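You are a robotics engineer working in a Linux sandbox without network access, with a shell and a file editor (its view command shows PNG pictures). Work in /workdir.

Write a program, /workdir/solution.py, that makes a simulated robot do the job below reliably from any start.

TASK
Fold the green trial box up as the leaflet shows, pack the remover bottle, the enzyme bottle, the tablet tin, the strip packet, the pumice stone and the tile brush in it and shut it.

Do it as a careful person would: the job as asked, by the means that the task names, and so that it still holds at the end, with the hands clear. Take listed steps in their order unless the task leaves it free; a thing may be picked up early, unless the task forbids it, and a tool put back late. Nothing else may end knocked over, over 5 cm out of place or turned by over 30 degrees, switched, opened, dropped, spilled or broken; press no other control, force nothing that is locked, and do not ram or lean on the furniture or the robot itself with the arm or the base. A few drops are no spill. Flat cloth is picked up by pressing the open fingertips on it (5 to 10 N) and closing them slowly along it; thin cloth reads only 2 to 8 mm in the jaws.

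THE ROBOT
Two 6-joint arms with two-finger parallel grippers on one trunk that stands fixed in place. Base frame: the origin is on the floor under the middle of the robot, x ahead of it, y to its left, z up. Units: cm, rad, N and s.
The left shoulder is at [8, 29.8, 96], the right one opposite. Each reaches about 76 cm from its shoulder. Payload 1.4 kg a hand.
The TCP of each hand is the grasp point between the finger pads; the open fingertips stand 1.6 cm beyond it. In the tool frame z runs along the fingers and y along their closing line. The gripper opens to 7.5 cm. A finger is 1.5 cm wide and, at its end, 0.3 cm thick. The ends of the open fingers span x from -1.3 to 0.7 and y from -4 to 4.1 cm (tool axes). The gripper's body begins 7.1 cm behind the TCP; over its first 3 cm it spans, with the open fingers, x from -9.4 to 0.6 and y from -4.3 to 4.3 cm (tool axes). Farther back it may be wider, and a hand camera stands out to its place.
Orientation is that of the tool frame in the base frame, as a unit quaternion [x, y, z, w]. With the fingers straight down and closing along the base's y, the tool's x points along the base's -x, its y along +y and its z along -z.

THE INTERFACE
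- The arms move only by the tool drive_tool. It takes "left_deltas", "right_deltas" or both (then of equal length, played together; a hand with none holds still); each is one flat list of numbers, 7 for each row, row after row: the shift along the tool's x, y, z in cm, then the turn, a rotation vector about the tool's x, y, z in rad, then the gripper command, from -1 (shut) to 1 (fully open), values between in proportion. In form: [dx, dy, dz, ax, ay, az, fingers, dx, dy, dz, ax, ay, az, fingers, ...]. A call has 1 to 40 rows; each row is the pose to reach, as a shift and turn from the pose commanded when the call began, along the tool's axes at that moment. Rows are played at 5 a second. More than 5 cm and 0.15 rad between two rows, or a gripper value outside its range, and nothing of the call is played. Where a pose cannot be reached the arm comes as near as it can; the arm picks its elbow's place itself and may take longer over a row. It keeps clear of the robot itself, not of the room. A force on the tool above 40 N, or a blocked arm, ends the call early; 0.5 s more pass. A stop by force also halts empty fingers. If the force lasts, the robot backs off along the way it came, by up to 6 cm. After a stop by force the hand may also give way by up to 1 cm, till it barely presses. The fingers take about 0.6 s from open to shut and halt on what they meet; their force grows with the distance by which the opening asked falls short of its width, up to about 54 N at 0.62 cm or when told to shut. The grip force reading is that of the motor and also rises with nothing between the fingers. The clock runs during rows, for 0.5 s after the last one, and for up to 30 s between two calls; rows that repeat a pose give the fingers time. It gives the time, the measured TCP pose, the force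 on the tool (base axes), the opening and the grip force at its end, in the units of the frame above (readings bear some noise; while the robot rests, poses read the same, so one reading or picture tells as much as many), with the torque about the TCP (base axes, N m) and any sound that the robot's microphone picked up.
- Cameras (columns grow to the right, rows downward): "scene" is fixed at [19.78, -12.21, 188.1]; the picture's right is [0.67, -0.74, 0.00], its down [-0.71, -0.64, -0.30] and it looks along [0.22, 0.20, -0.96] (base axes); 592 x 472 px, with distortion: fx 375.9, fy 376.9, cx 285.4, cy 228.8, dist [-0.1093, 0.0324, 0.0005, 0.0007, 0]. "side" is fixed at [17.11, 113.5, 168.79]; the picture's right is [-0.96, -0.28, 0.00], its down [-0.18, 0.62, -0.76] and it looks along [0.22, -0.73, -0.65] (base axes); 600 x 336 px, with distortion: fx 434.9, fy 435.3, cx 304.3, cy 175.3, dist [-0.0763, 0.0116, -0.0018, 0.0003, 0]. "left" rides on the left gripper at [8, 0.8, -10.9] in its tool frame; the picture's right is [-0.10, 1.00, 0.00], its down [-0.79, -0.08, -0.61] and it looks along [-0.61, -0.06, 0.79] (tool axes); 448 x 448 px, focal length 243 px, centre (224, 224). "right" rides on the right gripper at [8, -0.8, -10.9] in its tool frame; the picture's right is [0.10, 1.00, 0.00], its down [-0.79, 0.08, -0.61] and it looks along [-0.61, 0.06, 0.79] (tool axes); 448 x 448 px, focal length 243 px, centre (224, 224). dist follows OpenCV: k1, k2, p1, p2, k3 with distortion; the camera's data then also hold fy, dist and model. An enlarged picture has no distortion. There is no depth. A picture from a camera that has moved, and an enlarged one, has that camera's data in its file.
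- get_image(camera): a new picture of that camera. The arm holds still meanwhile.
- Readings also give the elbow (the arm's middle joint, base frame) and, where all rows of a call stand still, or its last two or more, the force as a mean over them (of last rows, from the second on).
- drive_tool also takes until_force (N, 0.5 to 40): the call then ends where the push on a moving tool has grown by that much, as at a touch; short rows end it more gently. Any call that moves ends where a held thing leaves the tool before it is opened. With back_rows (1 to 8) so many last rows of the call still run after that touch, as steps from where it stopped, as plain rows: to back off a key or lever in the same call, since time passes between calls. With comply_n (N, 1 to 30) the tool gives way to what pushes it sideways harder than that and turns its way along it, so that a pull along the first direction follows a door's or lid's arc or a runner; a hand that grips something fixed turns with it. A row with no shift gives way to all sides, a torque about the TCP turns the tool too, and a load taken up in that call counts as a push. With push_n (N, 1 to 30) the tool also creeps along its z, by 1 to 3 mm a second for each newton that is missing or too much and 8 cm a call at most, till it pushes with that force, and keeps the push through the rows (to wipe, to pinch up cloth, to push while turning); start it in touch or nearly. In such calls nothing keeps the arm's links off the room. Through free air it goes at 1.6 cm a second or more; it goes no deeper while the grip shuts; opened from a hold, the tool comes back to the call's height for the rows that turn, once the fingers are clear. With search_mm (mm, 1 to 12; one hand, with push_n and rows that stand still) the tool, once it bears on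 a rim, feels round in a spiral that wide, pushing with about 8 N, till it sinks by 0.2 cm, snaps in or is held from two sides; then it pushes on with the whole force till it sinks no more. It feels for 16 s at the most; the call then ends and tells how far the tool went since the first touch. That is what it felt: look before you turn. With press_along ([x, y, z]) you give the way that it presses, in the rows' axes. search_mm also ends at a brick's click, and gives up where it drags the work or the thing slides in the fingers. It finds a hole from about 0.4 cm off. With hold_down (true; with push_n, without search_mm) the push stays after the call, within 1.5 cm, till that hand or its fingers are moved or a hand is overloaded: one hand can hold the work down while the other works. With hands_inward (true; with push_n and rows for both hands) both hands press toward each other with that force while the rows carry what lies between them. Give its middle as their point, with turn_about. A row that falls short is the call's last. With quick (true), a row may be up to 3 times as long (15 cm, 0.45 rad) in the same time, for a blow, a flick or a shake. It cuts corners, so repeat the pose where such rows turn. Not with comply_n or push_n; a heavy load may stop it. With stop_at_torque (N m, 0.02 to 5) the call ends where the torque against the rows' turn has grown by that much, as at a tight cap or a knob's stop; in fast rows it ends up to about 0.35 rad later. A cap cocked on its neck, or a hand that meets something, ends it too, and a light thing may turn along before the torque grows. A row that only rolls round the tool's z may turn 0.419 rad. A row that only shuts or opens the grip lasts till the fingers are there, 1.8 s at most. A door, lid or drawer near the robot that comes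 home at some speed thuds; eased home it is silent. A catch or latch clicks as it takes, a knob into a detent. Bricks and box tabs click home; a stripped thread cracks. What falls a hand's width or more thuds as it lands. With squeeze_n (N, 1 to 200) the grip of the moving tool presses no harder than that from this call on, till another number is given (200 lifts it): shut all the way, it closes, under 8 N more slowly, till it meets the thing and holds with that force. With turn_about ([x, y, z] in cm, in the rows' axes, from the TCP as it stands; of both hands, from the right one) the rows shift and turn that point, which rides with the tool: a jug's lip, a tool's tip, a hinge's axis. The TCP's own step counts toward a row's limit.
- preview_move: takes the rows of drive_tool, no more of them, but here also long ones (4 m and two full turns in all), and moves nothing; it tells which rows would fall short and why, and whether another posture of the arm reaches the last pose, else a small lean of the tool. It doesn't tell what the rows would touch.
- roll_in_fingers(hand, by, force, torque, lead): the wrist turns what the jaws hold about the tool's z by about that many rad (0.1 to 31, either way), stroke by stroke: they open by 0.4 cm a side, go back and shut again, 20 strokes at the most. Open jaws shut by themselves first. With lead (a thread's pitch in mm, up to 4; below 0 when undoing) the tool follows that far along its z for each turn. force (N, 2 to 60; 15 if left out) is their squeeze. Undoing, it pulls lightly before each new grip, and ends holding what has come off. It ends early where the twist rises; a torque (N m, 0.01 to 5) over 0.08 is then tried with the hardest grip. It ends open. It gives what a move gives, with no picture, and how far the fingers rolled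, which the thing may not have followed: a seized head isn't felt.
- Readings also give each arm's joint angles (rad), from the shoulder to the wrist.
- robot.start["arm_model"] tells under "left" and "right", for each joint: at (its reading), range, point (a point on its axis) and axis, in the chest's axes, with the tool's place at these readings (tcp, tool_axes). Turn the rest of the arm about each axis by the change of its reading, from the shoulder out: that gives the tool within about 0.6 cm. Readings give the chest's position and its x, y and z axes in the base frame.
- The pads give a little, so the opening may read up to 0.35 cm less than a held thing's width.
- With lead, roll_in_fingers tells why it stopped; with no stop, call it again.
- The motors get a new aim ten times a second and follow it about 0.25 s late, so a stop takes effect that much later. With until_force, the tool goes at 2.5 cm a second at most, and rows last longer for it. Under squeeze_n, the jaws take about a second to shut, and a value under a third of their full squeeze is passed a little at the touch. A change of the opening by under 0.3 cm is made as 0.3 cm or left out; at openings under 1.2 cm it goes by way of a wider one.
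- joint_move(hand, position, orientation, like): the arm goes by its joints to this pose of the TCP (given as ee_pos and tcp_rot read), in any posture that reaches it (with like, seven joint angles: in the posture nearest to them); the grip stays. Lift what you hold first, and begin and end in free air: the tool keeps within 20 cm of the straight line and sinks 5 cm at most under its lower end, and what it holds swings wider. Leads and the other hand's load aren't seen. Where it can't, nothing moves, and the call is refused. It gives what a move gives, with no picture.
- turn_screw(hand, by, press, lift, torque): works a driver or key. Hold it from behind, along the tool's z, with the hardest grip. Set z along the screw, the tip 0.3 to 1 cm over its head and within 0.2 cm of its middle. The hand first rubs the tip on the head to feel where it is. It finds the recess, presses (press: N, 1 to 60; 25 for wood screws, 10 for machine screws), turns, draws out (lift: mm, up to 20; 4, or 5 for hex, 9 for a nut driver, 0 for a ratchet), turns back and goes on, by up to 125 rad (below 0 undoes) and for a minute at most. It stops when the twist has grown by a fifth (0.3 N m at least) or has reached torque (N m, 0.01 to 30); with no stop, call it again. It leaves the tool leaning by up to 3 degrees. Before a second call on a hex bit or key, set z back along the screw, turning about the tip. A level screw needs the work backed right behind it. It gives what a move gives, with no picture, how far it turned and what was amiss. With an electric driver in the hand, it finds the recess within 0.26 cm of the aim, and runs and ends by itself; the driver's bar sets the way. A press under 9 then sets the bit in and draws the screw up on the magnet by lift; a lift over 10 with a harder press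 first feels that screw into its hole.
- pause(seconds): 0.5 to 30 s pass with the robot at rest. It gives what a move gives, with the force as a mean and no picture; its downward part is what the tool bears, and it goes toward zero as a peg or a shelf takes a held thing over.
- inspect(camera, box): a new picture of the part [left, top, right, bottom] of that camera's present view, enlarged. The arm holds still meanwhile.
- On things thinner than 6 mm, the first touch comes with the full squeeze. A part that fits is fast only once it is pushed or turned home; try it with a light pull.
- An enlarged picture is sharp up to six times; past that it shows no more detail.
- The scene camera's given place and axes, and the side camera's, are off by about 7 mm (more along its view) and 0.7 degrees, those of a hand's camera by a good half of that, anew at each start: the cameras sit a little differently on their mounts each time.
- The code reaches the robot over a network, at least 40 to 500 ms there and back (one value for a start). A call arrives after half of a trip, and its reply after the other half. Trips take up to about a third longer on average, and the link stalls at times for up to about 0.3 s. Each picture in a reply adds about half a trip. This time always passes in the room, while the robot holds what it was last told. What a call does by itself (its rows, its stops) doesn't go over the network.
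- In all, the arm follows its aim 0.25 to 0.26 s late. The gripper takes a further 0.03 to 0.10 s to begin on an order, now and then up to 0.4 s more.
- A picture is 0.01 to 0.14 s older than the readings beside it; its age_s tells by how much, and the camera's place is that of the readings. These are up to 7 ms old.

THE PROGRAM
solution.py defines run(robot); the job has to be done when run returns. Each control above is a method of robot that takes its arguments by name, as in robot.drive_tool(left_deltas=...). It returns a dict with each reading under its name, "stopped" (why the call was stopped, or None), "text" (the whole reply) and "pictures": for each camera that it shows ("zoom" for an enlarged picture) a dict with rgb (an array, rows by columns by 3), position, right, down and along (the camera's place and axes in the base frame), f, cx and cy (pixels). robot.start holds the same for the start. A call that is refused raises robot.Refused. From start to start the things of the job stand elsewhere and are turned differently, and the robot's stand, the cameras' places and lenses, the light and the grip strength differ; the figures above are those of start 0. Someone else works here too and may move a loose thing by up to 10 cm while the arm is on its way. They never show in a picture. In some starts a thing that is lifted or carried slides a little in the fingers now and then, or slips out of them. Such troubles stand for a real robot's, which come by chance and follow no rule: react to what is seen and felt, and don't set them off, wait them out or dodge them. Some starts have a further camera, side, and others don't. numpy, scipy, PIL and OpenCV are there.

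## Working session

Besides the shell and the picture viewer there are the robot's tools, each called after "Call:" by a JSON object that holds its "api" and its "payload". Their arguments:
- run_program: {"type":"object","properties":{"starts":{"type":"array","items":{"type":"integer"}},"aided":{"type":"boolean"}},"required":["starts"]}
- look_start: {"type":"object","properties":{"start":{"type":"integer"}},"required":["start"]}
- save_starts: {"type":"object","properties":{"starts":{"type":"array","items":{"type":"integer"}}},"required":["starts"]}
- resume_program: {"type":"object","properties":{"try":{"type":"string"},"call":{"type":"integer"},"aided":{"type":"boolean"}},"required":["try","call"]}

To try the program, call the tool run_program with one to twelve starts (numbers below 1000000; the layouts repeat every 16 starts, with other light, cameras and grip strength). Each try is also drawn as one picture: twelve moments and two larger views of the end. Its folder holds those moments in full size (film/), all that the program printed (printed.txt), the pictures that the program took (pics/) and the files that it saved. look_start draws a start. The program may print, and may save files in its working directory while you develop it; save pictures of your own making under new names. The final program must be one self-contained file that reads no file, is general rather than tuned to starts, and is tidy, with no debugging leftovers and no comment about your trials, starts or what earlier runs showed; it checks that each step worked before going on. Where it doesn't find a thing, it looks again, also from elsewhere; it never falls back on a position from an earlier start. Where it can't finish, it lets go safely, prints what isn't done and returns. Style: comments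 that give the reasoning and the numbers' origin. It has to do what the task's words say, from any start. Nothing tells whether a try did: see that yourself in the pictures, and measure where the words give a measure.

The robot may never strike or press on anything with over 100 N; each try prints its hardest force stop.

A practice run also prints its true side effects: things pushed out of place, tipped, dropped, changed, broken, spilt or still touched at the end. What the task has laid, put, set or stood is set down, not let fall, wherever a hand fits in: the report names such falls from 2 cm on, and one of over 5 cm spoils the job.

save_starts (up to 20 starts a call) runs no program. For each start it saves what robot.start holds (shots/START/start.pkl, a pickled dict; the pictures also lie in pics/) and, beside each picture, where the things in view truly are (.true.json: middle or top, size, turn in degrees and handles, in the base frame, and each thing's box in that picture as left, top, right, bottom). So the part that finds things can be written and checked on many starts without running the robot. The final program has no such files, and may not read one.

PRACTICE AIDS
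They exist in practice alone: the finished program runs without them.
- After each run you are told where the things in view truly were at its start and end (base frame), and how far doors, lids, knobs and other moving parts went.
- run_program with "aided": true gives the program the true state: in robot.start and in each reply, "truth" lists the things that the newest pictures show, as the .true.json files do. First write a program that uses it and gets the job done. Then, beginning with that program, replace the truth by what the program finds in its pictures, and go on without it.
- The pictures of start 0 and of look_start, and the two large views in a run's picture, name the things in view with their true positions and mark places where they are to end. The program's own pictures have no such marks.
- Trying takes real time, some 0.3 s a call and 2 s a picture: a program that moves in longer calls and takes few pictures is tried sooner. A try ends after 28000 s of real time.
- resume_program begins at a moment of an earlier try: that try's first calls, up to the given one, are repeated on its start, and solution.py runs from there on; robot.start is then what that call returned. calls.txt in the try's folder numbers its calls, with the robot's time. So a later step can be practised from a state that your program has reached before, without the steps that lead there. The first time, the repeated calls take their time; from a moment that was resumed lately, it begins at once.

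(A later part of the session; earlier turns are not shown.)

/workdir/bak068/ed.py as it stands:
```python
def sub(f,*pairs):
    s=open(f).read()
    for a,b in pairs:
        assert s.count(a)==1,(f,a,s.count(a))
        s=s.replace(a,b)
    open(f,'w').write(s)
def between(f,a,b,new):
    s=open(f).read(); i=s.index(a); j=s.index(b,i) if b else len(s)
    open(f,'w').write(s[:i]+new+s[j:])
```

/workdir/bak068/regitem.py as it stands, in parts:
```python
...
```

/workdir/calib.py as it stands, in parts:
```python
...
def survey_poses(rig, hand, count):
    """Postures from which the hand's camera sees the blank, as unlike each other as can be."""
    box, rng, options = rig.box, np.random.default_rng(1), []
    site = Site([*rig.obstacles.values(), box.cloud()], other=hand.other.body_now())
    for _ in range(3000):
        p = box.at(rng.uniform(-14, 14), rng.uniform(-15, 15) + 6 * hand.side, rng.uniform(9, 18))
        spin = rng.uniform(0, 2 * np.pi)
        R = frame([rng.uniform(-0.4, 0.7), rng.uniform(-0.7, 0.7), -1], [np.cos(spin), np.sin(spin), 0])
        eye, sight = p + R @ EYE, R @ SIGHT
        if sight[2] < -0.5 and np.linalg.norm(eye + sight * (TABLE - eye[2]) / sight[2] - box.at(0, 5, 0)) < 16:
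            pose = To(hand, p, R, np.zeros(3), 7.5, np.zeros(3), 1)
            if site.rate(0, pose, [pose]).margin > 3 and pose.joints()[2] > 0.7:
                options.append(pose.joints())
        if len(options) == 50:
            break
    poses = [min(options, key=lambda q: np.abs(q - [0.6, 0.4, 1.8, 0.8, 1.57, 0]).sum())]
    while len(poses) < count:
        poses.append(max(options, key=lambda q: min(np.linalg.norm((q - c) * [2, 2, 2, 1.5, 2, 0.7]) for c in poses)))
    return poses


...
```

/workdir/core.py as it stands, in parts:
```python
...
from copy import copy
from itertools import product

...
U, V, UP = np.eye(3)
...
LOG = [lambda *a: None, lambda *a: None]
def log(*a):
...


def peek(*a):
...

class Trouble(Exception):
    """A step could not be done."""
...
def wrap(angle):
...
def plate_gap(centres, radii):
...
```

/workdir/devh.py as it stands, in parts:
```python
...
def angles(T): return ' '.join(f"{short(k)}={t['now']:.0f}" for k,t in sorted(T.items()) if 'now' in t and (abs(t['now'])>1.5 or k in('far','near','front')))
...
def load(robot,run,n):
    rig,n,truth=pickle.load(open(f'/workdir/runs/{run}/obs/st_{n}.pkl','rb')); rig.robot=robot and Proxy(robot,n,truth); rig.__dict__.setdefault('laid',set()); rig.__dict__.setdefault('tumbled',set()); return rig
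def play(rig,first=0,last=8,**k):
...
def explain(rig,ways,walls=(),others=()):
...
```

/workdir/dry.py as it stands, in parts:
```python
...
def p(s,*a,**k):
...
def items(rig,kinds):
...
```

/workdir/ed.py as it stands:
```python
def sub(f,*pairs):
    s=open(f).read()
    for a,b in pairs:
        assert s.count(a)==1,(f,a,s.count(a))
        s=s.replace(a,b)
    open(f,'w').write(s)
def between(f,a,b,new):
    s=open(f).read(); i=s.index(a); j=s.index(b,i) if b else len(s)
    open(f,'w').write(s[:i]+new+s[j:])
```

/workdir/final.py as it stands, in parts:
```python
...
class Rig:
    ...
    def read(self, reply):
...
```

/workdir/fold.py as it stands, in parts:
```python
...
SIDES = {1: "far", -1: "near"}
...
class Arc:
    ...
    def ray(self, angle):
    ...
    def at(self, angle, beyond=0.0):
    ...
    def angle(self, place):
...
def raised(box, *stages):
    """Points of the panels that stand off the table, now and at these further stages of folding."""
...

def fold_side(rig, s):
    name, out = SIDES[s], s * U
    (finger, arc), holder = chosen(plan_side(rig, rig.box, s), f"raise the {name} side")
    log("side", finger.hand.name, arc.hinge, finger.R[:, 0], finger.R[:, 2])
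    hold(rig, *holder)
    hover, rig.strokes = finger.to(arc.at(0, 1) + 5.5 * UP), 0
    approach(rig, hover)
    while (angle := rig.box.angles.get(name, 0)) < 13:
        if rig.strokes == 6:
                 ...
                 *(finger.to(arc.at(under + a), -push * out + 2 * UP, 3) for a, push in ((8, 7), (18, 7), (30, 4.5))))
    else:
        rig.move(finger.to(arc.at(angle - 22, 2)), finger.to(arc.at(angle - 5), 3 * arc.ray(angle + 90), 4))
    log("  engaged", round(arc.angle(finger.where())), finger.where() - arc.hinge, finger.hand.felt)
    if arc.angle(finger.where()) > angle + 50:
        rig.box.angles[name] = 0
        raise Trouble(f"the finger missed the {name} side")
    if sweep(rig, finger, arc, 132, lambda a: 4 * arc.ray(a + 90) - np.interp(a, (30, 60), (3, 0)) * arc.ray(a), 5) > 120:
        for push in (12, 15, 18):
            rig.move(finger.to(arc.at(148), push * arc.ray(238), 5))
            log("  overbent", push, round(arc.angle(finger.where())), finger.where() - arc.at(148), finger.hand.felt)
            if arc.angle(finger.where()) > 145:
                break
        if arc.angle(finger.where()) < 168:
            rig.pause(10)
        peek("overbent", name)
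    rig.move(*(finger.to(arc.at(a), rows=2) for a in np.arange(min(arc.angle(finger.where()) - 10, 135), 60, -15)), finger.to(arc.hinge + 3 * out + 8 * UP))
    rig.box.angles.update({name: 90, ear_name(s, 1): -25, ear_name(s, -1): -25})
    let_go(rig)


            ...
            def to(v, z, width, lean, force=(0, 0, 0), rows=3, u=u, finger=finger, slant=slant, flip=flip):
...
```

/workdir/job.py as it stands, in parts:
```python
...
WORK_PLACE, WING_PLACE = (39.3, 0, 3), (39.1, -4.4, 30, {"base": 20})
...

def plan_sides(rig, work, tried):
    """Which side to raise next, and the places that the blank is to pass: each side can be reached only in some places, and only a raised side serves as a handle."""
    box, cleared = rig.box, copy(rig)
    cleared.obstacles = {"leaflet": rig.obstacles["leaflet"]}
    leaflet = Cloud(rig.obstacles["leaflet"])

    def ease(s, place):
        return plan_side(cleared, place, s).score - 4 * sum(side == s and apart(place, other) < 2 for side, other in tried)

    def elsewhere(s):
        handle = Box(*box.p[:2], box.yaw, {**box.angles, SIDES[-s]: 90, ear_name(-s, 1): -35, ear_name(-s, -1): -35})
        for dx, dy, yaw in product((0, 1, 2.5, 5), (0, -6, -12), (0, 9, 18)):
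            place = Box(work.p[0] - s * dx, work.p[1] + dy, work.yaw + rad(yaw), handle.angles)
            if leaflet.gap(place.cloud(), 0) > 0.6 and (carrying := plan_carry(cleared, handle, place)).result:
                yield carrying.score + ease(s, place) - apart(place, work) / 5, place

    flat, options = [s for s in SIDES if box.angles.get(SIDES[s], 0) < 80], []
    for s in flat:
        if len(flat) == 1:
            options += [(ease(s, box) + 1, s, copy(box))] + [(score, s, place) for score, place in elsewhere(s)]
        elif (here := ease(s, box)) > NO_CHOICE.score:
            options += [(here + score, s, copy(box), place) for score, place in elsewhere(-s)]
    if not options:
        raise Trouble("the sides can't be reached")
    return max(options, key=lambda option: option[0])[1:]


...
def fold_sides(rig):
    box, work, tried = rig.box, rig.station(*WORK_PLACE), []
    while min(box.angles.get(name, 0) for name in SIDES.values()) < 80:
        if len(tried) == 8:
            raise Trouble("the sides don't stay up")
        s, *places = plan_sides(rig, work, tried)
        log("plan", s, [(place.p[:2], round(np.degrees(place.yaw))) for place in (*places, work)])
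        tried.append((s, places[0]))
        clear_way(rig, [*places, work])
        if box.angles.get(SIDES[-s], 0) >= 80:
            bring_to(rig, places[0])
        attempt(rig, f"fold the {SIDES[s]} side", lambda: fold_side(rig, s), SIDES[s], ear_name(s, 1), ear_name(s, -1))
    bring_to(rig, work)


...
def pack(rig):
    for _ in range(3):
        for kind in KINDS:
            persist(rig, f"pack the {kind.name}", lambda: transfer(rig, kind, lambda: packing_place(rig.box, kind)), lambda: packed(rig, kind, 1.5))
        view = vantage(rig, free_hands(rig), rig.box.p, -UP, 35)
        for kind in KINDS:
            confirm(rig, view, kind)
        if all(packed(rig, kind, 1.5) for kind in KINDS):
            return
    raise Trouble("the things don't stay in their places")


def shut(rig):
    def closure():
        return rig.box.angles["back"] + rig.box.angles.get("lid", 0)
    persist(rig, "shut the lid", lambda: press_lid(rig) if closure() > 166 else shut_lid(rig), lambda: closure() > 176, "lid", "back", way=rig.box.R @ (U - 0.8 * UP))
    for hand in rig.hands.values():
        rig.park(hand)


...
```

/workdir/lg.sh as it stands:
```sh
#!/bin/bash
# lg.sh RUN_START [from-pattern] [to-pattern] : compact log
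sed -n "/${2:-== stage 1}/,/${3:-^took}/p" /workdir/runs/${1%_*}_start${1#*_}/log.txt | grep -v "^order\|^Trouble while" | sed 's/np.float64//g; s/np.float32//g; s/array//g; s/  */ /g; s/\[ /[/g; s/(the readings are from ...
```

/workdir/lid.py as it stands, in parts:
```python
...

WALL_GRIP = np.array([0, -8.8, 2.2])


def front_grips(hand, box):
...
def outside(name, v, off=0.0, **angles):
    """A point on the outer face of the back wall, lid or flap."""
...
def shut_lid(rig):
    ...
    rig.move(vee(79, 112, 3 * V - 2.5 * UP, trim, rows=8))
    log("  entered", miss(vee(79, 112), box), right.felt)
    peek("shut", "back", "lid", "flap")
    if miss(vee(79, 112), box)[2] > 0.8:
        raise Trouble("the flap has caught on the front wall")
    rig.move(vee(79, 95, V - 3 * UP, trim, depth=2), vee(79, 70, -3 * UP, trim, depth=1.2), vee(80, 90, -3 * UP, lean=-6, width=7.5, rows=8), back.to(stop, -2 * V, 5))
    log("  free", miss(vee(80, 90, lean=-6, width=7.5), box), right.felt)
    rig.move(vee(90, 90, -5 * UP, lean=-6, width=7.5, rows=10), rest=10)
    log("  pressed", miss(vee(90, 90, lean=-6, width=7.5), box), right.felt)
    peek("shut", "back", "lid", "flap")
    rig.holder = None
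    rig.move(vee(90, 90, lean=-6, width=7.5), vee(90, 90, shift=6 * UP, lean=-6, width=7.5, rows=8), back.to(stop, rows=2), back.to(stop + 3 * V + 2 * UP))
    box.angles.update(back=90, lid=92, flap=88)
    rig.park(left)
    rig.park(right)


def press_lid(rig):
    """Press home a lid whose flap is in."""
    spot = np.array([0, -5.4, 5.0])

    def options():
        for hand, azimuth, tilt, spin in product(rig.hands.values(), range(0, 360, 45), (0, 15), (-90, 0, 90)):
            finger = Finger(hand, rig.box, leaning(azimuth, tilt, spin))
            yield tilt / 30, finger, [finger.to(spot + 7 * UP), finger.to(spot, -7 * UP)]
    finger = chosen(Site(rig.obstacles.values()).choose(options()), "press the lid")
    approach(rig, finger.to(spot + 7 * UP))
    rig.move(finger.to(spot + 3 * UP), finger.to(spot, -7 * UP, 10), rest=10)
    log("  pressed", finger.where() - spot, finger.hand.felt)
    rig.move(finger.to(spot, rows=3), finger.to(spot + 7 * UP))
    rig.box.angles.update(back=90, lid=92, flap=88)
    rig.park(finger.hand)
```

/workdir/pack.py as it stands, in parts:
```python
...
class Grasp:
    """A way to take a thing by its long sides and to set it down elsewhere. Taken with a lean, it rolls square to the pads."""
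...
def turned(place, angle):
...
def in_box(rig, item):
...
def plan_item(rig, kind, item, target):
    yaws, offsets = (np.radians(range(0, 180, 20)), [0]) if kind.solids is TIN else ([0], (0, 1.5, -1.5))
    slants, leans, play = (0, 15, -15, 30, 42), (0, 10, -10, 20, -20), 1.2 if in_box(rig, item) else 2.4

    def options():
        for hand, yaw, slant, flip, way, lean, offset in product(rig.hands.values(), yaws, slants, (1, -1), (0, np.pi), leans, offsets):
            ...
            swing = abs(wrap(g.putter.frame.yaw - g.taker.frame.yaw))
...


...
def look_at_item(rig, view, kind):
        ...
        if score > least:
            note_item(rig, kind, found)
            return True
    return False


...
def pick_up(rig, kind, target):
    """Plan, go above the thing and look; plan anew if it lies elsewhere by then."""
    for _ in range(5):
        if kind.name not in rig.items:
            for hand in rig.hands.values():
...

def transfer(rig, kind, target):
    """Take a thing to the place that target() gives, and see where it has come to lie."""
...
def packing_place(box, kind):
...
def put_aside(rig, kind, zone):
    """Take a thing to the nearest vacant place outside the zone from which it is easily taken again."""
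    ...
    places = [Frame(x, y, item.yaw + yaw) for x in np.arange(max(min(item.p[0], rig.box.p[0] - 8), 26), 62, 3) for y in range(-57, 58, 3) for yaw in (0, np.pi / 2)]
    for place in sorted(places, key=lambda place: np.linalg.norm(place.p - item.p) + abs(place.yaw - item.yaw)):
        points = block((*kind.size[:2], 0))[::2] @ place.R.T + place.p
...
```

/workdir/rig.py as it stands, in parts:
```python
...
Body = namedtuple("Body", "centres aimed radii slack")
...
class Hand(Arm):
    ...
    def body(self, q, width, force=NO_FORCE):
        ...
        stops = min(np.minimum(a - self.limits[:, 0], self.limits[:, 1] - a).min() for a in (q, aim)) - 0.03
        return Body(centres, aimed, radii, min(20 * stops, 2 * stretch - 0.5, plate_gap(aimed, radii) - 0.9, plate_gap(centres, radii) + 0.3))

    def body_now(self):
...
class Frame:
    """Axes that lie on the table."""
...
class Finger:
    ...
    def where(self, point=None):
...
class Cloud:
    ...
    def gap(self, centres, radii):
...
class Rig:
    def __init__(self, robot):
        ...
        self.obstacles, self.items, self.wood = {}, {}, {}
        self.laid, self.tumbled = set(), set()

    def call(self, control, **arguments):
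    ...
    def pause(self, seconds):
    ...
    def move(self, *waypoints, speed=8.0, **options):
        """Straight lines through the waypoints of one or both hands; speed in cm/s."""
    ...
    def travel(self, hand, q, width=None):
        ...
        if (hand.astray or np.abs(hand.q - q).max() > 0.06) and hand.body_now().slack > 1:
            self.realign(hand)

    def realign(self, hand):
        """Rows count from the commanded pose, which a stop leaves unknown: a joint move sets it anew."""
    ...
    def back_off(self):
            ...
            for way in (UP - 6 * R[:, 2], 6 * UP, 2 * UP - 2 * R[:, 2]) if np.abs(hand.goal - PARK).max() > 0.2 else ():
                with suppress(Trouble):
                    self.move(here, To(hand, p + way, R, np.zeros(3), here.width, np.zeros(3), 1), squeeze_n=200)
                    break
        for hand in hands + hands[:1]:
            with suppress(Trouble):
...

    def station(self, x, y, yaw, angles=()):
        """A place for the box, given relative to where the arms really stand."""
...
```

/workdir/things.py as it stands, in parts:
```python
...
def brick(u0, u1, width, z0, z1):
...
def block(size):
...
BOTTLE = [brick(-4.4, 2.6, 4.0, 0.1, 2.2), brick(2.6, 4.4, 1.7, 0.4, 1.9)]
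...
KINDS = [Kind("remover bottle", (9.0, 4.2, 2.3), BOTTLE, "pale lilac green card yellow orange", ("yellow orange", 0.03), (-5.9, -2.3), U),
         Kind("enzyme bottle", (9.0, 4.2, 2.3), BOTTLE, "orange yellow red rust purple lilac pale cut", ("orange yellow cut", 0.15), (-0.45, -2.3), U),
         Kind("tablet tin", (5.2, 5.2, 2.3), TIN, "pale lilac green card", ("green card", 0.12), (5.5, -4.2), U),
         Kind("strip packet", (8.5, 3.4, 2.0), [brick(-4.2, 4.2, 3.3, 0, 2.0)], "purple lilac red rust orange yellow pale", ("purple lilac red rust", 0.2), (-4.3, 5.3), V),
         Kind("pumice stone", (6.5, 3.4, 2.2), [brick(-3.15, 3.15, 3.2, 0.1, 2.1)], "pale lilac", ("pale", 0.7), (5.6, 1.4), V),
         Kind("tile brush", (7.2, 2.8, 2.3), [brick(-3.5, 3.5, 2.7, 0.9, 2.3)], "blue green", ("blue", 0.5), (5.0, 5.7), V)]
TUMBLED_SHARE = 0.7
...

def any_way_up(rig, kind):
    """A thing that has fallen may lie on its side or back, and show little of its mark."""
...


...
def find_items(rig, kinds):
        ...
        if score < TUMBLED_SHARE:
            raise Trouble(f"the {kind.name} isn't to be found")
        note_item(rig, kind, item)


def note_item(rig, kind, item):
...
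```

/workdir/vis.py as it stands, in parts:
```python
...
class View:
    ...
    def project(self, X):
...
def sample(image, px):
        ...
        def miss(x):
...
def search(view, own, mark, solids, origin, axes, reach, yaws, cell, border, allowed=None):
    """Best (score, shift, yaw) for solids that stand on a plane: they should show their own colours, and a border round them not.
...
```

```bash
cd /workdir && grep -c "STEP roll" runs/06[789]_start*/log.txt | grep -v ":1$\|:0$"; W=200 ./lg.sh 069_124 "== stage 3" | grep -v "observe\|^PLAN" | head -60; grep -h "TROUBLE" runs/06[89]_start*/log.txt | sed 's/[0-9]\+/N/g' | cut -c1-90 | sort | uniq -c | sort -rn
```

```text
runs/068_start10/log.txt:2
runs/069_start124/log.txt:8
runs/069_start127/log.txt:2
STEP == stage 3 @191 t526 18:56
STEP right the far side @191 t526 18:56
 hold left [0. 4. 0.] [-0.38 0.57 -0.08] [-0.27 2.49 20.72]
 [198 t548] est [39.3 0.48] 3.1 {} err None TRUE 
 nudged [-0.2 -0.57 -0.89]
 [202 t555] est [39.59 0.5 ] 3.7 {} err None TRUE 
STEP right the near side @202 t555 18:57
 hold left [0. 4. 0.] [-0.69 0.48 -0.12] [-1.38 0.55 19.77]
 [209 t579] est [39.28 0.45] 3.1 {} err None TRUE 
 nudged [0.24 0.24 -0.13]
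 [213 t586] est [39.32 0.45] 3.2 {} err None TRUE 
STEP fold the front @213 t586 18:59
front [2.5 -20.29 0. ] [-1. 0. -0.] [0. 0.71 -0.71]
 [216 t592] est [39.24 0.54] 3.0 {'front': 0} err None TRUE 
 down [-0.36 -0.02 -0.28] level 0.0
 under [-0.09 0.51 0.99] [1.52 -3.85 -0.83]
 up [-0.02 0.62 0.25]
 [224 t618] est [39.26 0.43] 3.1 {'front': 48} err None TRUE 
STEP == stage 4 @224 t618 19:00
STEP roll the inner wall over @224 t618 19:00
 hold left [0. 7.5 0. ] [-0.8 0.57 -0.22] [-3. 2.99 23.27]
 [230 t631] est [39.34 0.47] 3.1 {} err None TRUE 
 shut [-0.02 -8.15 3.6 ] 2.17 [-1.06 -3.37 9.59] 0
 drag [0.17 -8.67 2.41] 1.68 [-0.48 0.05 12.01] 0
 pressed [-0.13 -8.58 5.71] [-0.01 -0.77 20.35] 0
 [239 t657] est [39.59 0.43] 3.7 {'front': 54} err None TRUE 
STEP roll the inner wall over @239 t657 19:03
 [242 t661] est [39.62 0.41] 3.6 {} err None TRUE 
 shut [-0.44 -10.59 2.01] 1.12 [-1.24 -3.38 2.54] 0
 drag [-0.36 -10.19 0.3 ] 1.5 [1.46 -0.01 7.39] 0
 pressed [-1.03 -9.33 1.57] [0.34 0.01 0.4 ] 0
 [251 t686] est [39.47 0.3 ] 3.3 {'front': 8} err None TRUE 
STEP roll the inner wall over @251 t686 19:05
realign [-15.46 -61.93 -21.08 116.29 8.63 8.81]
 [255 t692] est [39.6 0.49] 3.5 {} err None TRUE 
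 shut [-0.32 -9.12 1.67] 1.23 [-2.35 -1.64 1.85] 0
 drag [-0.23 -9.32 0.27] 1.5 [1.5 1.93 7.27] 0
 pressed [-0.58 -9.31 1.94] [0.24 0.1 0.62] 0
 [264 t717] est [39.68 0.23] 3.6 {'front': 8} err None TRUE 
STEP roll the inner wall over @264 t717 19:06
realign [-17.18 -60.08 -23.21 112.27 5.49 6.55]
 [268 t723] est [39.43 0.47] 3.1 {} err None TRUE 
 shut [-0.38 -9.01 1.61] 1.29 [-2.37 -1.41 1.62] 0
 drag [-0.14 -9.22 0.28] 1.57 [1.56 1.68 7.05] 0
 pressed [-1.35 -9.31 1.82] [0.03 -0.18 0.76] 0
 [277 t749] est [39.65 0.15] 3.5 {'front': 4} err None TRUE 
Beginning the stage again: couldn't roll the inner wall over
TROUBLE again couldn't roll the inner wall over
STEP roll the inner wall over @281 t766 19:07
 hold left [0. 7.5 0. ] [-0.8 0.37 -0.19] [-1.45 3.24 21.87]
realign [-62.07 -94.52 -26.78 127.01 122.65 12.48]
 [286 t780] est [39.85 0.11] 3.8 {} err None TRUE 
 shut [-0.43 -9.12 1.56] 1.29 [-2.36 -1.74 1.66] 0
 drag [-0.29 -9.36 0.27] 1.57 [0.83 1.33 7.73] 0
 pressed [-0.34 -9.03 2.1 ] [0. -0.18 0.61] 0
 [295 t805] est [39.7 0.17] 3.5 {'front': 6} err None TRUE 
STEP roll the inner wall over @295 t805 19:09
realign [-13.38 -82.59 -7.79 118.33 6.57 10.71]
 [299 t811] est [39.74 0.5 ] 3.5 {} err None TRUE 
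 shut [-0.38 -8.96 1.53] 1.26 [-2.62 -1.19 1.58] 0
      9 TROUBLE stopped in row N (right hand): the force on the tool passed its limit at N N (the 
      8 TROUBLE the hands find no room to take the tablet tin
      5 TROUBLE the tile brush can't be taken
      3 TROUBLE the tile brush isn't to be found
      3 TROUBLE stopped in row N (left hand): the held thing left the tool; the commanded pose is 
      3 TROUBLE stopped in row N (left hand): the force on the tool passed its limit at N N (the r
      2 TROUBLE stopped in row N (right hand): the held thing left the tool; the commanded pose is
      2 TROUBLE stopped in row N (right hand): the arm was blocked (hand on something outside); th
      2 TROUBLE stopped in row N (left hand): the arm was blocked (hand on something outside); the
      1 TROUBLE the strip packet isn't to be found
      1 TROUBLE the fingers missed the card
      1 TROUBLE the finger missed the near side
      1 TROUBLE again joint_move was refused: it found no way there; nothing moved
      1 TROUBLE again couldn't roll the inner wall over
      1 TROUBLE again couldn't pack the tile brush
      1 TROUBLE again couldn't pack the tablet tin
      1 TROUBLE a pose was out of reach
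```

```bash
cd /workdir && W=220 ./lg.sh 068_10 "== stage 4" "== stage 5" | grep -v "observe\|^PLAN"; W=220 ./lg.sh 069_127 "== stage 4" "== stage 5" | grep -v "observe\|^PLAN"; grep -h -B7 "TROUBLE stopped.*force on" runs/06[89]_start*/log.txt | grep "STOP\|^side\|^STEP\|^ear\|down" | sed 's/np.float64//g; s/array//g; s/  */ /g; s/the force on the tool passed its limit//; s/(the readings are from after the stop)//; s/; the commanded pose is now the measured one//' | cut -c1-190; ls runs/069_start124/pics | tr '\n' ' ' | grep -o "2[5-6][0-9]_[a-z]*.png" | tr '\n' ' '
```

```text
STEP == stage 4 @270 t619 17:33
STEP roll the inner wall over @270 t619 17:33
 hold left [0. 7.5 0. ] [-0.64 0.46 -0.1 ] [-0.71 1.47 19.38]
 [276 t634] VISBAD ['pose'] [37.36 -0.11] 2.5 {} err [-0.12 -1. -0.11] TRUE far=86 fBE=81 front=45 near=86 nBE=84 top=17
STOP stopped in row 38 (right hand): the held thing left the tool [] [('left', ([-0.91, 2.31, 21.97]), (5.2), (9.4)), ('right', ([-4.41, -4.64, 5.03]), (5.2), (10.3))]
 shut [0.32 -8.08 2.05] 1.26 [1.7 -3.66 7.29] 0
 [279] shut: back=2 fBE=81 fFE=90 front=90 inner=106 nBE=84 nFE=90 top=74
 drag [0.55 -8.32 0.36] 1.73 [1.46 2. 10.56] 0
 pressed [-1.25 -9.9 1.5 ] [-0.01 -0.52 1.87] 0
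 [286 t657] est [37.37 0.94] 3.0 {'front': 87} err [-0.16 0.05 0.37] TRUE fBE=81 fFE=90 front=90 inner=99 nBE=83 nFE=90 top=80
STEP roll the inner wall over @286 t657 17:34
realign [0.34 -3.91 11.67 -17.11 7.24 5.63]
 [290 t661] est [37.51 0.85] 3.3 {} err [-0.03 -0.04 0.69] TRUE far=90 fBE=81 front=90 inner=99 near=90 nBE=83 top=80
 # 291 ['heard:click, click']
 shut [-0.15 -9.1 1.62] 1.5 [-3.52 -5.31 2.24] 2
 [292] shut: back=2 fBE=81 fFE=90 front=90 inner=100 nBE=83 nFE=90 top=81
 drag [-0.14 -9.11 0.76] 1.73 [1.83 0.38 8.94] 2
 pressed [-0.23 -8.66 5.39] [0.24 0.62 17.89] 2
 [299 t683] est [37.35 0.92] 3.0 {'front': 88} err [-0.18 0.04 0.34] TRUE fBE=81 fFE=90 front=90 inner=93 nBE=83 nFE=90 top=86
STEP == stage 5 @299 t683 17:35
STEP == stage 4 @238 t651 19:02
STEP roll the inner wall over @238 t651 19:02
 hold left [0. 7.5 0. ] [-0.96 0.39 -0.29] [-2.14 2.95 22.32]
 [244 t665] est [38.64 0.5 ] 4.4 {} err None TRUE 
STOP stopped in row 40 (right hand): the held thing left the tool [] [('left', ([-3.83, 4.15, 25.37]), (4.4), (2.3)), ('right', ([-3.15, -5.26, 5.52]), (4.4), (8.8))]
 shut [-0.18 -8.77 1.98] 1.37 [-0.1 -2.1 2.3] 0
STOP stopped in row 6 (right hand): the force on the tool passed its limit at 40 N  [] [('left', ([-2.4, 5.1, 10.8]), (4.6), (2.3)), ('right', ([-0.1, -5. , 0.7]), (4.6), (9.0))]
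TROUBLE stopped in row 6 (right hand): the force on the tool passed its limit at 40 N 
realign [-12. -7. 25. -17. -10. -9.]
realign [2. -2. -13. 12. 20. 0.]
 [254 t699] est [38.52 0.52] 4.3 {'front': 90} err None TRUE 
STEP roll the inner wall over @254 t699 19:04
 hold left [0. 7.5 0. ] [-0.95 0.42 -0.29] [-1.67 2.93 22.03]
 [259 t712] est [38.67 0.49] 4.6 {} err None TRUE 
 shut [-0.1 -8.79 1.84] 1.41 [-2.12 -3.85 2.01] 0
 # 262 ['heard:click, click']
 drag [0.18 -8.89 0.25] 1.7 [2.4 0.96 7.6 ] 2
 pressed [-0.24 -8.76 5.14] [0.33 -1.21 17.78] 2
 [268 t738] est [38.49 0.54] 4.3 {'front': 90} err None TRUE 
STEP == stage 5 @268 t738 19:06
ear far front ear [0. 1. 0.] [-0.14 0. -0.99] [0, 0, 0]
STOP stopped in row 2 (right hand):  at 40 N  [] [('left', ([0. , 0.5, 7. ]), (12.2), (7.3)), ('right', ([-1.7, -1.5, 0.7]), (12.2), (4.6))]
side left [10.15 7. 0. ] [-0.21 0.74 -0.64] [-0.23 -0.67 -0.71]
 down [-0.33 0.12 -0.29] level 0.0
STOP stopped in row 14 (right hand):  at 40 N  [] [('left', ([-0.1, 0. , 0.1]), (3.5), (11.8)), ('right', ([-0.2, -1.5, 2.7]), (3.5), (16.9))]
STOP stopped in row 40 (right hand): the held thing left the tool [] [('left', ([-2.84, 3.4 , 24.71]), (4.4), (2.7)), ('right', ([-3.03, -5.29, 5.2 ]), (4.4), (8.6))]
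STOP stopped in row 7 (right hand):  at 40 N  [] [('left', ([-1.3, 3. , 8.1]), (4.6), (2.7)), ('right', ([0.6, 0.7, 4.7]), (4.6), (8.7))]
side right [-10.15 -7. -0. ] [ 0.21 -0.74 -0.64] [ 0.23 0.67 -0.71]
 down [-0.63 -0.08 -0.13] level 0.0
STOP stopped in row 9 (left hand):  at 40 N  [] [('left', ([0.6, 1.1, 2.5]), (6.0), (7.1)), ('right', ([-1.2, 0.2, 1.9]), (6.0), (7.0))]
side right [-10.15 -7. -0. ] [ 0.21 -0.74 -0.64] [ 0.23 0.67 -0.71]
 down [-0.63 0.06 -0.09] level 0.0
STOP stopped in row 15 (left hand):  at 40 N  [] [('left', ([1.5, 1.2, 1.6]), (6.1), (5.0)), ('right', ([-0.6, 0.2, 0.8]), (6.1), (6.2))]
side left [-10.15 3.5 0. ] [ 0.21 0.74 -0.64] [ 0.23 -0.67 -0.71]
 down [-0.14 0.54 -0.13] level 0.0
STOP stopped in row 8 (left hand):  at 40 N  [] [('left', ([-5.2, 4.4, 9.5]), (4.6), (3.8)), ('right', ([0.3, 0.1, 8. ]), (4.6), (12.2))]
STOP stopped in row 40 (right hand): the held thing left the tool [] [('left', ([-3.07, 3.11, 24.35]), (4.4), (2.7)), ('right', ([-3.13, -5.7 , 6.55]), (4.4), (10.2))]
STOP stopped in row 5 (right hand):  at 40 N  [] [('left', ([-2.4, 2.7, 8.5]), (4.6), (2.7)), ('right', ([1. , 0.1, 6.1]), (4.6), (10.4))]
STOP stopped in row 40 (right hand): the held thing left the tool [] [('left', ([-2.28, 2.89, 22.62]), (4.3), (2.5)), ('right', ([-3.62, -5.39, 5.17]), (4.3), (8.5))]
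STOP stopped in row 6 (right hand):  at 40 N  [] [('left', ([-3.6, 4.1, 8.4]), (4.5), (2.5)), ('right', ([-0.5, 0.1, 4.3]), (4.5), (8.7))]
side left [-10.15 7. 0. ] [ 0. -1. -0.] [ 0.31 0. -0.95]
 down [-0.56 -0.26 -0.23] level 0.0
STOP stopped in row 8 (right hand):  at 40 N  [] [('left', ([-1. , 0.1, -0.3]), (6.8), (8.0)), ('right', ([-0.1, -0.6, -0.2]), (6.8), (3.0))]
STOP stopped in row 39 (right hand): the held thing left the tool [] [('left', ([-2.71, 4.78, 24.16]), (4.3), (3.3)), ('right', ([-3.19, -5.42, 6.24]), (4.3), (9.8))]
STOP stopped in row 5 (right hand):  at 40 N  [] [('left', ([-0.8, 3. , 6.5]), (4.4), (3.3)), ('right', ([ 0.2, -0.3, 4.6]), (4.4), (10.0))]
STEP roll the inner wall over @321 t869 19:11
STOP stopped in row 13 (right hand):  at 40 N  [] [('left', ([-2.2, 4.4, 6.1]), (23.0), (3.3)), ('right', ([ 0.8, -0.2, 0.4]), (23.0), (13.5))]
STOP stopped in row 40 (right hand): the held thing left the tool [] [('left', ([-3.83, 4.15, 25.37]), (4.4), (2.3)), ('right', ([-3.15, -5.26, 5.52]), (4.4), (8.8))]
STOP stopped in row 6 (right hand):  at 40 N  [] [('left', ([-2.4, 5.1, 10.8]), (4.6), (2.3)), ('right', ([-0.1, -5. , 0.7]), (4.6), (9.0))]
251_zoom.png 252_right.png 260_zoom.png 261_right.png 266_zoom.png 267_right.png 
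```

```bash
cd /workdir && mkdir -p bak069 && cp core.py vis.py rig.py calib.py things.py fold.py lid.py pack.py job.py comments.txt bak069/ && python - <<'E'
from ed import *
sub('core.py',("from itertools import product","from itertools import islice, product"))
sub('rig.py',
("""        return Body(centres, aimed, radii, min(20 * stops, 2 * stretch - 0.5, plate_gap(aimed, radii) - 0.9, plate_gap(centres, radii) + 0.3))
""","""        shoulder = (np.linalg.norm(aimed[:-10, :2] - self.points[0][:2], axis=1) - radii[:-10]).min() - 4
        return Body(centres, aimed, radii, min(20 * stops, 2 * stretch - 0.5, shoulder, plate_gap(aimed, radii) - 0.9, plate_gap(centres, radii) + 0.3))
"""),
("""            self.realign(hand)

""","""            with suppress(Trouble):
                self.realign(hand)

"""),
("""        self.laid, self.tumbled = set(), set()
""","""        self.laid, self.tumbled, self.overbent, self.ajar = set(), set(), {}, True
        self.chance = np.random.default_rng(1)
"""))
sub('calib.py',("box, rng, options = rig.box, np.random.default_rng(1), []","box, rng, options = rig.box, rig.chance, []"))
sub('things.py',
("""[brick(-3.5, 3.5, 2.7, 0.9, 2.3)], "blue green", ("blue", 0.5)""","""[brick(-3.5, 3.5, 2.6, 0.3, 2.4)], "blue green pale lilac", ("blue", 0.25)"""),
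("""def any_way_up(rig, kind):""","""def cap_first(view, bottle):
    \"\"\"The bottle's frame, turned round if its cap shows at the other end.\"\"\"
    def contrast(place):
        cap, flanks = (np.array(list(product((3.4, 3.7, 4.0), across, [1.5]))) for across in ((-0.3, 0, 0.3), (-1.9, -1.6, 1.6, 1.9)))
        a, b = (np.median(sample(np.log(view.rgb + 6), view.project(points[None] @ place.R.T + place.p))[0], 0) for points in (cap, flanks))
        return np.linalg.norm(a - b)
    other = Frame(*bottle.at(-1.5, 0, 0)[:2], wrap(bottle.yaw + np.pi))
    return other if contrast(other) > contrast(bottle) + 0.3 else bottle


def any_way_up(rig, kind):"""),
("""            raise Trouble(f"the {kind.name} isn't to be found")
        note_item(rig, kind, item)
""","""            raise Trouble(f"the {kind.name} isn't to be found")
        note_item(rig, kind, item)
        rig.tumbled.add(kind.name)
"""))
sub('pack.py',
("""            note_item(rig, kind, found)
            return True
""","""            note_item(rig, kind, cap_first(view, found) if kind.solids is BOTTLE and not inside else found)
            return True
"""),
("    for _ in range(5):\n        if kind.name not in rig.items:","    for _ in range(4):\n        if kind.name not in rig.items:"))
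between('pack.py','''    for place in sorted(places, key=lambda place''',None,'''
    def handy(place):
        points = block((*kind.size[:2], 0))[::2] @ place.R.T + place.p
        return zone.gap(points, 0) > 3.5 and around.gap(points * [1, 1, 0], 0) > 3.5 and plan_item(rig, kind, place, place).score > -0.3
    places.sort(key=lambda place: np.linalg.norm(place.p - item.p) + abs(place.yaw - item.yaw))
    place = max(islice(filter(handy, places), 6), key=lambda place: min(plan_item(rig, kind, item, place).margin, 0.5), default=None)
    if place is None:
        raise Trouble(f"there is no room to put the {kind.name} aside")
    log("aside", kind.name, item.p[:2], place.p[:2])
    transfer(rig, kind, lambda: place)


def put_in(rig, kind):
    item = rig.items.get(kind.name)
    if item and not in_box(rig, item) and plan_item(rig, kind, item, packing_place(rig.box, kind)).margin < -0.5:
        put_aside(rig, kind, Cloud(block((36, 50, 0)) @ rig.box.R.T + rig.box.at(0, 8, 0)))
    transfer(rig, kind, lambda: packing_place(rig.box, kind))
''')
sub('fold.py',
("""        for push in (12, 15, 18):
            rig.move(finger.to(arc.at(148), push * arc.ray(238), 5))
            log("  overbent", push, round(arc.angle(finger.where())), finger.where() - arc.at(148), finger.hand.felt)
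            if arc.angle(finger.where()) > 145:
                break
        if arc.angle(finger.where()) < 168:
            rig.pause(10)
        peek("overbent", name)
""","""        again, rig.overbent[s] = s in rig.overbent, False
        overbend(rig, finger, arc, again)
        rig.overbent[s] = True
        peek("overbent", name)
"""),
("""def fold_side(rig, s):""","""def overbend(rig, finger, arc, again):
    def bent(push, rows):
        return finger.to(arc.at(148), push * arc.ray(238), rows)
    if again:
        for _ in range(3):
            rig.move(bent(14, 5), bent(14, 27), finger.to(arc.at(130), 3 * arc.ray(220), 5))
        return
    for push in (12, 15, 18):
        rig.move(bent(push, 5))
        log("  overbent", push, round(arc.angle(finger.where())), finger.where() - arc.at(148), finger.hand.felt)
        if arc.angle(finger.where()) > 145:
            break
    if arc.angle(finger.where()) < 168:
        rig.pause(10)


def fold_side(rig, s):"""))
sub('lid.py',
("""    log("  pressed", miss(vee(90, 90, lean=-6, width=7.5), box), right.felt)
""","""    rig.ajar = miss(vee(90, 90, lean=-6, width=7.5), box)[2] > LID_PLAY
    log("  pressed", miss(vee(90, 90, lean=-6, width=7.5), box), right.felt)
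"""),
("WALL_GRIP = np.array([0, -8.8, 2.2])\n","WALL_GRIP = np.array([0, -8.8, 2.2])\nLID_PLAY = 0.25\n"),
("finger.to(spot, -7 * UP)]","finger.to(spot, -12 * UP)]"),
("""finger.to(spot, -7 * UP, 10), rest=10)
""","""finger.to(spot, -12 * UP, 10), rest=10)
    rig.ajar = finger.where()[2] > outside("lid", 29, lid=90)[2] + LID_PLAY
"""))
sub('job.py',
("""def plan_sides(rig, work, tried):""","""def stands(rig, s):
    return rig.overbent.get(s) and rig.box.angles[SIDES[s]] > 82


def plan_sides(rig, work, tried):"""),
("[s for s in SIDES if box.angles.get(SIDES[s], 0) < 80]","[s for s in SIDES if not stands(rig, s)]"),
("    box, work, tried = rig.box, rig.station(*WORK_PLACE), []\n    while min(box.angles.get(name, 0) for name in SIDES.values()) < 80:","    work, tried = rig.station(*WORK_PLACE), []\n    while not all(stands(rig, s) for s in SIDES):"),
("if box.angles.get(SIDES[-s], 0) >= 80:","if stands(rig, -s):"),
("lambda: transfer(rig, kind, lambda: packing_place(rig.box, kind)), lambda: packed","lambda: put_in(rig, kind), lambda: packed"),
("lambda: closure() > 176,","lambda: closure() > 176 and not rig.ajar,"))
sub('devh.py',("rig.__dict__.setdefault('tumbled',set()); return rig","rig.__dict__.setdefault('tumbled',set()); rig.__dict__.setdefault('overbent',{}); rig.__dict__.setdefault('ajar',True); rig.__dict__.setdefault('chance',np.random.default_rng(1)); return rig"))
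E
cat dry.py; cat > /tmp/e112.py <<'E'
import sys,time; sys.path.insert(0,'/workdir')
import os; os.chdir('/tmp')
from devh import *
import pack
core.LOG[0]=print
rig=load(None,'069_start112',499)
kind=KINDS[2]
def fake(rig,kind,target):
    c=plan_item(rig,kind,rig.items[kind.name],target()); g=c.result and c.result[0]
    print('transfer',target().p,c.margin,c.score,g and (g.hand.name,g.taker.R[:,2],g.lean)); note_item(rig,kind,target())
pack.transfer=fake
t=time.time(); pack.put_in(rig,kind); print(time.time()-t)
E
python /tmp/e112.py
```

```text
"""dry run of the job against a robot that is always where it is told to be: dry.py START [all]"""
import os,sys,pickle,time,glob; N=int(sys.argv[1]); os.chdir('/workdir'); sys.path.insert(0,'/workdir')
from tr import truth; T=truth(N)
os.makedirs(f'/tmp/dry/{N}',exist_ok=True); os.chdir(f'/tmp/dry/{N}')
import devh; from devh import *
import calib,things,pack as packm
S=pickle.load(open(f'/workdir/shots/{N}/start.pkl','rb'))
class Fake:
    start=S; Refused=KeyError
    def reply(s,**k): return {**{a:b for a,b in S.items() if a not in('arm_model','pictures')},'pictures':{}}
    drive_tool=pause=joint_move=reply
    def get_image(s,camera,**k): return {'pictures':{camera:S['pictures'][camera]}}
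    inspect=get_image
Rig.read=lambda s,r: None
play0=Rig.play
def p(s,*a,**k):
    play0(s,*a,**k); f=sys._getframe(); names={}
    while f: names[f.f_code.co_name]=f; f=f.f_back
    least=0.88 if 'take_wall' in names else 0.2
    for n in('pick_up','transfer'):
        if n in names and 'g' in names[n].f_locals: least=names[n].f_locals['g'].width
    if 'roll_over' in names: s.clicks=2
    for h in s.hands.values(): h.felt=-h.force[:3]
    for h in s.hands.values():
        h.q=h.goal+h.way*BACKLASH; h.width=max(h.opening,least); b=h.body_now(); g=mutual_gap(b,h.other.body_now())
        if h in a[0] and (b.slack<0 or g<1): say('DRY tight',h.name,round(b.slack,1),round(g,1),list(names)[1:4])
Rig.play=p
import __main__
def stub(f,g): f.__code__=g.__code__; f.__defaults__=g.__defaults__; f.__globals__['M']=__main__
def cal(rig,hand):
    for f in sorted(glob.glob(f'/workdir/runs/*_start{N}/st_cal.pkl')): hand.set_error(pickle.load(open(f,'rb'))['hands'][hand.name]['error'])
def items(rig,kinds):
    t=T['green trial box']; rig.first=Frame(*rig.box.p[:2],rig.box.yaw),Frame(*t['centre'][:2],rad(t['yaw']))
    for k in kinds: note_item(rig,k,mine(rig,T[k.name]))
def obs(rig,*free):
    for n in free:
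        rig.box.angles.setdefault(n,0)
        if n in('far','near') and n==free[0] and rig.box.angles[n]<13: rig.box.angles[n]=18
    return 0
stub(calib.observe,lambda rig,*free,way=None:M.obs(rig,*free)); stub(calib.survey,lambda rig,hand:M.cal(rig,hand)); stub(things.find_items,lambda rig,kinds:M.items(rig,kinds))
stub(packm.look_at_item,lambda rig,view,kind:True); devh.save=lambda rig:None
t=time.time(); guard(lambda r:play(Rig(Proxy(r))))(Fake())
L=open('log.txt').read().splitlines()
if len(sys.argv)>2: print('\n'.join(l[:200] for l in L if not l.startswith(('  ','STEP'))))
else:
    print(N,' '.join((l.split()[-3][:5]+':' if float(l.split()[-1])<1 or float(l.split()[-2])<-4 else '')+('%s/%s'%tuple(l.split()[-2:]) if float(l.split()[-1])<1 or float(l.split()[-2])<-4 else '.') for l in L if l.startswith('PLAN')),'%.0fs'%(time.time()-t))
    print(''.join('    '+l[:170]+'\n' for l in L if l.startswith(('EXC','DRY','FAIL','TROU','aside','plan','   travel'))),end='')
aside tablet tin [ 70.05 -14.4 ] [ 55.57 -24.  ]
transfer [ 55.57 -24.    74.  ] 0.8268567506250832 -3.545450698313938 ('right', array([ 0.67,  0.13, -0.73]), -10)
transfer [45.73 -4.5  74.25] 0.34946857833225486 -5.090018594988308 ('right', array([ 0.  , -0.34, -0.94]), 20)
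24.599831342697144
```

```bash
cd /workdir && python - <<'E'
import re,glob
rows=[]
for f in sorted(glob.glob('runs/06[789]_start*/log.txt')):
    t=open(f).read()
    for m in re.finditer(r'PLAN take the (\w+) \w+ (\S+) (\S+)\ngrasp (\w+) \[(.*?)\] \[(.*?)\]\n(.*?)(?=PLAN|STEP)',t,re.S):
        z=[float(x) for x in m[5].split()]; sp=[float(x) for x in m[6].split()]
        took=re.search(r'took (\S+)',m[7]); st=re.search(r'set (\S+) \[(.*?)\]',m[7]); it=re.findall(r'item \w+ \w+ ([\d.]+) \[',m[7])
        if abs(z[1])>0.25 and took: print(f.split('/')[1][1:].replace('start',''),m[1],m[2],m[3],z,sp[2],took[1],st and (st[1],st[2]),it[-1],re.findall('TROUBLE (.{50})',m[7]))
        if took: rows.append((abs(z[1])>0.25,'TROUBLE' in m[7]))
import collections; print(collections.Counter(rows))
E
```

```text
67_9 tile -2.8 1.9 [0.0, 0.34, -0.94] 1.03 2.98 ('2.98', ' 0.14 -0.23 -0.08') 0.87 []
68_0 tile -3.8 1.5 [0.5, 0.3, -0.81] 1.03 2.98 ('2.98', '-0.06  0.2  -0.06') 0.91 []
68_10 remover -7.9 -0.0 [0.5, 0.3, -0.81] 1.27 4.54 ('4.16', '-0.23 -0.57 -0.47') 0.91 []
68_15 tile -2.9 1.6 [0.0, 0.34, -0.94] 1.03 2.99 None 0.85 ['stopped in row 7 (left hand): the held thing left ']
68_15 tile -2.9 1.9 [0.0, 0.34, -0.94] 1.03 2.99 ('2.99', '-0.06  0.14  0.18') 0.8 []
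68_9 tile -2.8 2.7 [0.0, 0.34, -0.94] 1.03 2.99 ('2.98', ' 0.21 -0.06  0.1 ') 0.9 []
69_121 tile -2.8 3.0 [0.0, 0.34, -0.94] 1.03 2.47 ('2.36', ' 0.08 -0.2   0.22') 0.31 []
69_122 remover -7.7 -0.0 [0.5, 0.3, -0.81] 1.27 4.49 ('4.18', '-0.08  0.   -0.56') 0.93 []
Counter({(False, False): 261, (False, True): 8, (True, False): 7, (True, True): 1})
```

```bash
cd /workdir && python - <<'E'
from ed import *
sub('pack.py',("slants, leans, play = (0, 15, -15, 30, 42), (0, 10, -10, 20, -20), 1.2","slants, leans, play = (0, 15, -15, 30, 42), (0, 10, -10) + (20, -20) * (kind.solids is not TIN), 1.2"))
E
python /tmp/e112.py; grep -h -A1 "PLAN take the tablet" runs/06[89]_start*/log.txt | grep -v "^--" | paste - - | grep -v "99" | cut -c20-100 | sed 's/  */ /g' | tr '\n' ';'; (time python regitem.py /tmp/ri.pkl) 2>&1 | tail -16
```

```text
aside tablet tin [ 70.05 -14.4 ] [ 55.57 -24.  ]
transfer [ 55.57 -24.    74.  ] 0.8268567506250832 -3.545450698313938 ('right', array([ 0.67,  0.13, -0.73]), -10)
transfer [45.73 -4.5  74.25] -0.18724987257679837 -5.5781211440874685 ('right', array([ 0.  , -0.17, -0.98]), 10)
14.051606178283691
t tin -5.1 0.0	grasp right [ 0.67 0.13 -0.73] [0. 0. 0.91];t tin -0.8 1.6	grasp right [ 0. -0.17 -0.98] [0. 0. 0.91];t tin -0.0 1.5	grasp right [ 0. 0. -1.] [0. 0. 0.7];t tin -0.7 1.5	grasp right [ 0.26 0. -0.97] [0. 0. 0.7];t tin -1.1 3.6	grasp right [-0.5 0. -0.87] [0. 0. 0.7];t tin -0.0 1.5	grasp right [ 0. 0. -1.] [0. 0. 0.7];t tin -0.7 1.5	grasp right [ 0. -0.17 -0.98] [0. 0. 0.91];t tin -0.0 1.5	grasp right [ 0. 0. -1.] [0. 0. 0.7];t tin -3.2 0.1	grasp right [-0.26 0. -0.97] [0. 0. 0.7];t tin 0.0 2.9	grasp right [ 0. 0. -1.] [0. 0. 0.7];t tin -0.0 1.5	grasp right [ 0. 0. -1.] [0. 0. 0.7];t tin -0.0 3.1	grasp right [ 0. 0. -1.] [0. 0. 0.7];t tin 0.0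 3.0	grasp right [ 0. 0. -1.] [0. 0. 0.7];t tin -0.0 1.5	grasp right [ 0. 0. -1.] [0. 0. 0.7];t tin 0.0 1.6	grasp right [ 0. 0. -1.] [0. 0. 0.7];t tin -3.6 0.0	grasp right [ 0. -0.17 -0.98] [0. 0. 0.91];t tin -2.6 1.1	grasp right [ 0.5 -0.15 -0.85] [0. 0. 0.91];t tin -3.3 0.1	grasp right [-0.26 0. -0.97] [0. 0. 0.7];t tin 0.0 3.7	grasp right [ 0. 0. -1.] [0. 0. 0.7];t tin -0.0 1.5	grasp right [ 0. 0. -1.] [0. 0. 0.7];t tin -0.6 1.2	grasp right [ 0. 0. -1.] [0. 0. 0.7];t tin 0.0 3.8	grasp right [ 0. 0. -1.] [0. 0. 0.7];t tin -0.0 1.5	grasp right [ 0. 0. -1.] [0. 0. 0.7];t tin -0.0 2.4	grasp right [ 0. 0. -1.] [0. 0. 0.7];t tin -0.2 1.5	grasp right [ 0. 0. -1.] [0. 0. 0.7];t tin -0.7 1.6	grasp right [ 0. -0.17 -0.98] [0. 0. 0.91];t tin -0.7 1.5	grasp right [ 0.26 0. -0.97] [0. 0. 0.7];t tin -1.1 3.1	grasp right [-0.5 0. -0.87] [0. 0. 0.7];t tin -0.0 1.5	grasp right [ 0. 0. -1.] [0. 0. 0.7];t tin 0.0 1.8	grasp right [ 0. 0. -1.] [0. 0. 0.7];t tin -0.0 1.5	grasp right [ 0. 0. -1.] [0. 0. 0.7];t tin -0.0 1.5	grasp right [ 0. 0. -1.] [0. 0. 0.7];remover bottle False 47 [0.   0.86 0.87 0.88] 0.93
remover bottle True 22 [0.61 0.66 0.67 0.67] 0.75
enzyme bottle False 49 [0.43 0.79 0.79 0.8 ] 0.87
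enzyme bottle True 23 [0.63 0.65 0.65 0.65] 0.68
tablet tin False 47 [0.91 0.92 0.92 0.92] 0.94
tablet tin True 21 [0.4  0.59 0.63 0.65] 0.74
strip packet False 38 [0.68 0.86 0.88 0.89] 0.92
strip packet True 35 [0.66 0.68 0.68 0.71] 0.91
pumice stone False 31 [0.89 0.9  0.92 0.93] 0.95
pumice stone True 26 [0.49 0.8  0.81 0.81] 0.87
tile brush False 39 [0.43 0.84 0.84 0.85] 0.86
tile brush True 45 [0.56 0.71 0.71 0.78] 0.82

real	0m39.235s
user	1m13.476s
sys	0m3.010s
```

```bash
cd /workdir && cat > /tmp/e112b.py <<'E'
import sys,time; sys.path.insert(0,'/workdir')
import os; os.chdir('/tmp')
from devh import *
R=pickle.load(open('/tmp/ri.pkl','rb')); d=np.array([r[4] for r in R if r[1]=='tile brush']); print(np.sort(d)[-8:],np.median(d))
rig=load(None,'069_start112',499)
kind=KINDS[2]; print(rig.box.angles)
item=Frame(55.57,-24,0); note_item(rig,kind,item); target=packing_place(rig.box,kind)
for flip,way in product((1,-1),(0,np.pi)):
    g=Grasp(rig.right,kind,item,turned(target,way),0,flip,0,0); print(flip,way); explain(rig,[g.put(0,.6)],[raised(rig.box)])
E
python /tmp/e112b.py
```

```text
[0.15 0.16 0.19 0.2  0.2  0.21 0.22 0.75] 0.0562706923934445
{'base': 0, 'near': 90, 'near back ear': np.float64(90.00299130289127), 'near front ear': np.float64(87.14116580665458), 'far': 90, 'far back ear': np.float64(84.57873353752258), 'far front ear': np.float64(86.17049259846269), 'front': 90, 'top': 11, 'back': np.float64(29.42449024077693), 'far wing': np.float64(86.44138408325931), 'near wing': np.float64(93.08527762064497), 'flap': np.float64(75.07962305912442)}
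1 0
  q [0.45 0.93 1.34 0.87 1.52 1.87] plate 22.8 23.4 slack 3.3 table 6.7 enzy -0.2 walls -2.1 other 99.0
1 3.141592653589793
  q [ 0.62  1.06  1.09  0.99  1.52 -1.11] plate 20.1 20.7 slack 8.7 table 6.7 enzy -0.2 walls -0.4 other 99.0
-1 0
  q [ 0.62  1.06  1.09  0.99  1.52 -1.11] plate 20.1 20.7 slack 8.7 table 6.7 enzy -0.2 walls -0.4 other 99.0
-1 3.141592653589793
  q [0.45 0.93 1.34 0.87 1.52 1.87] plate 22.8 23.4 slack 3.3 table 6.7 enzy -0.2 walls -2.1 other 99.0
```

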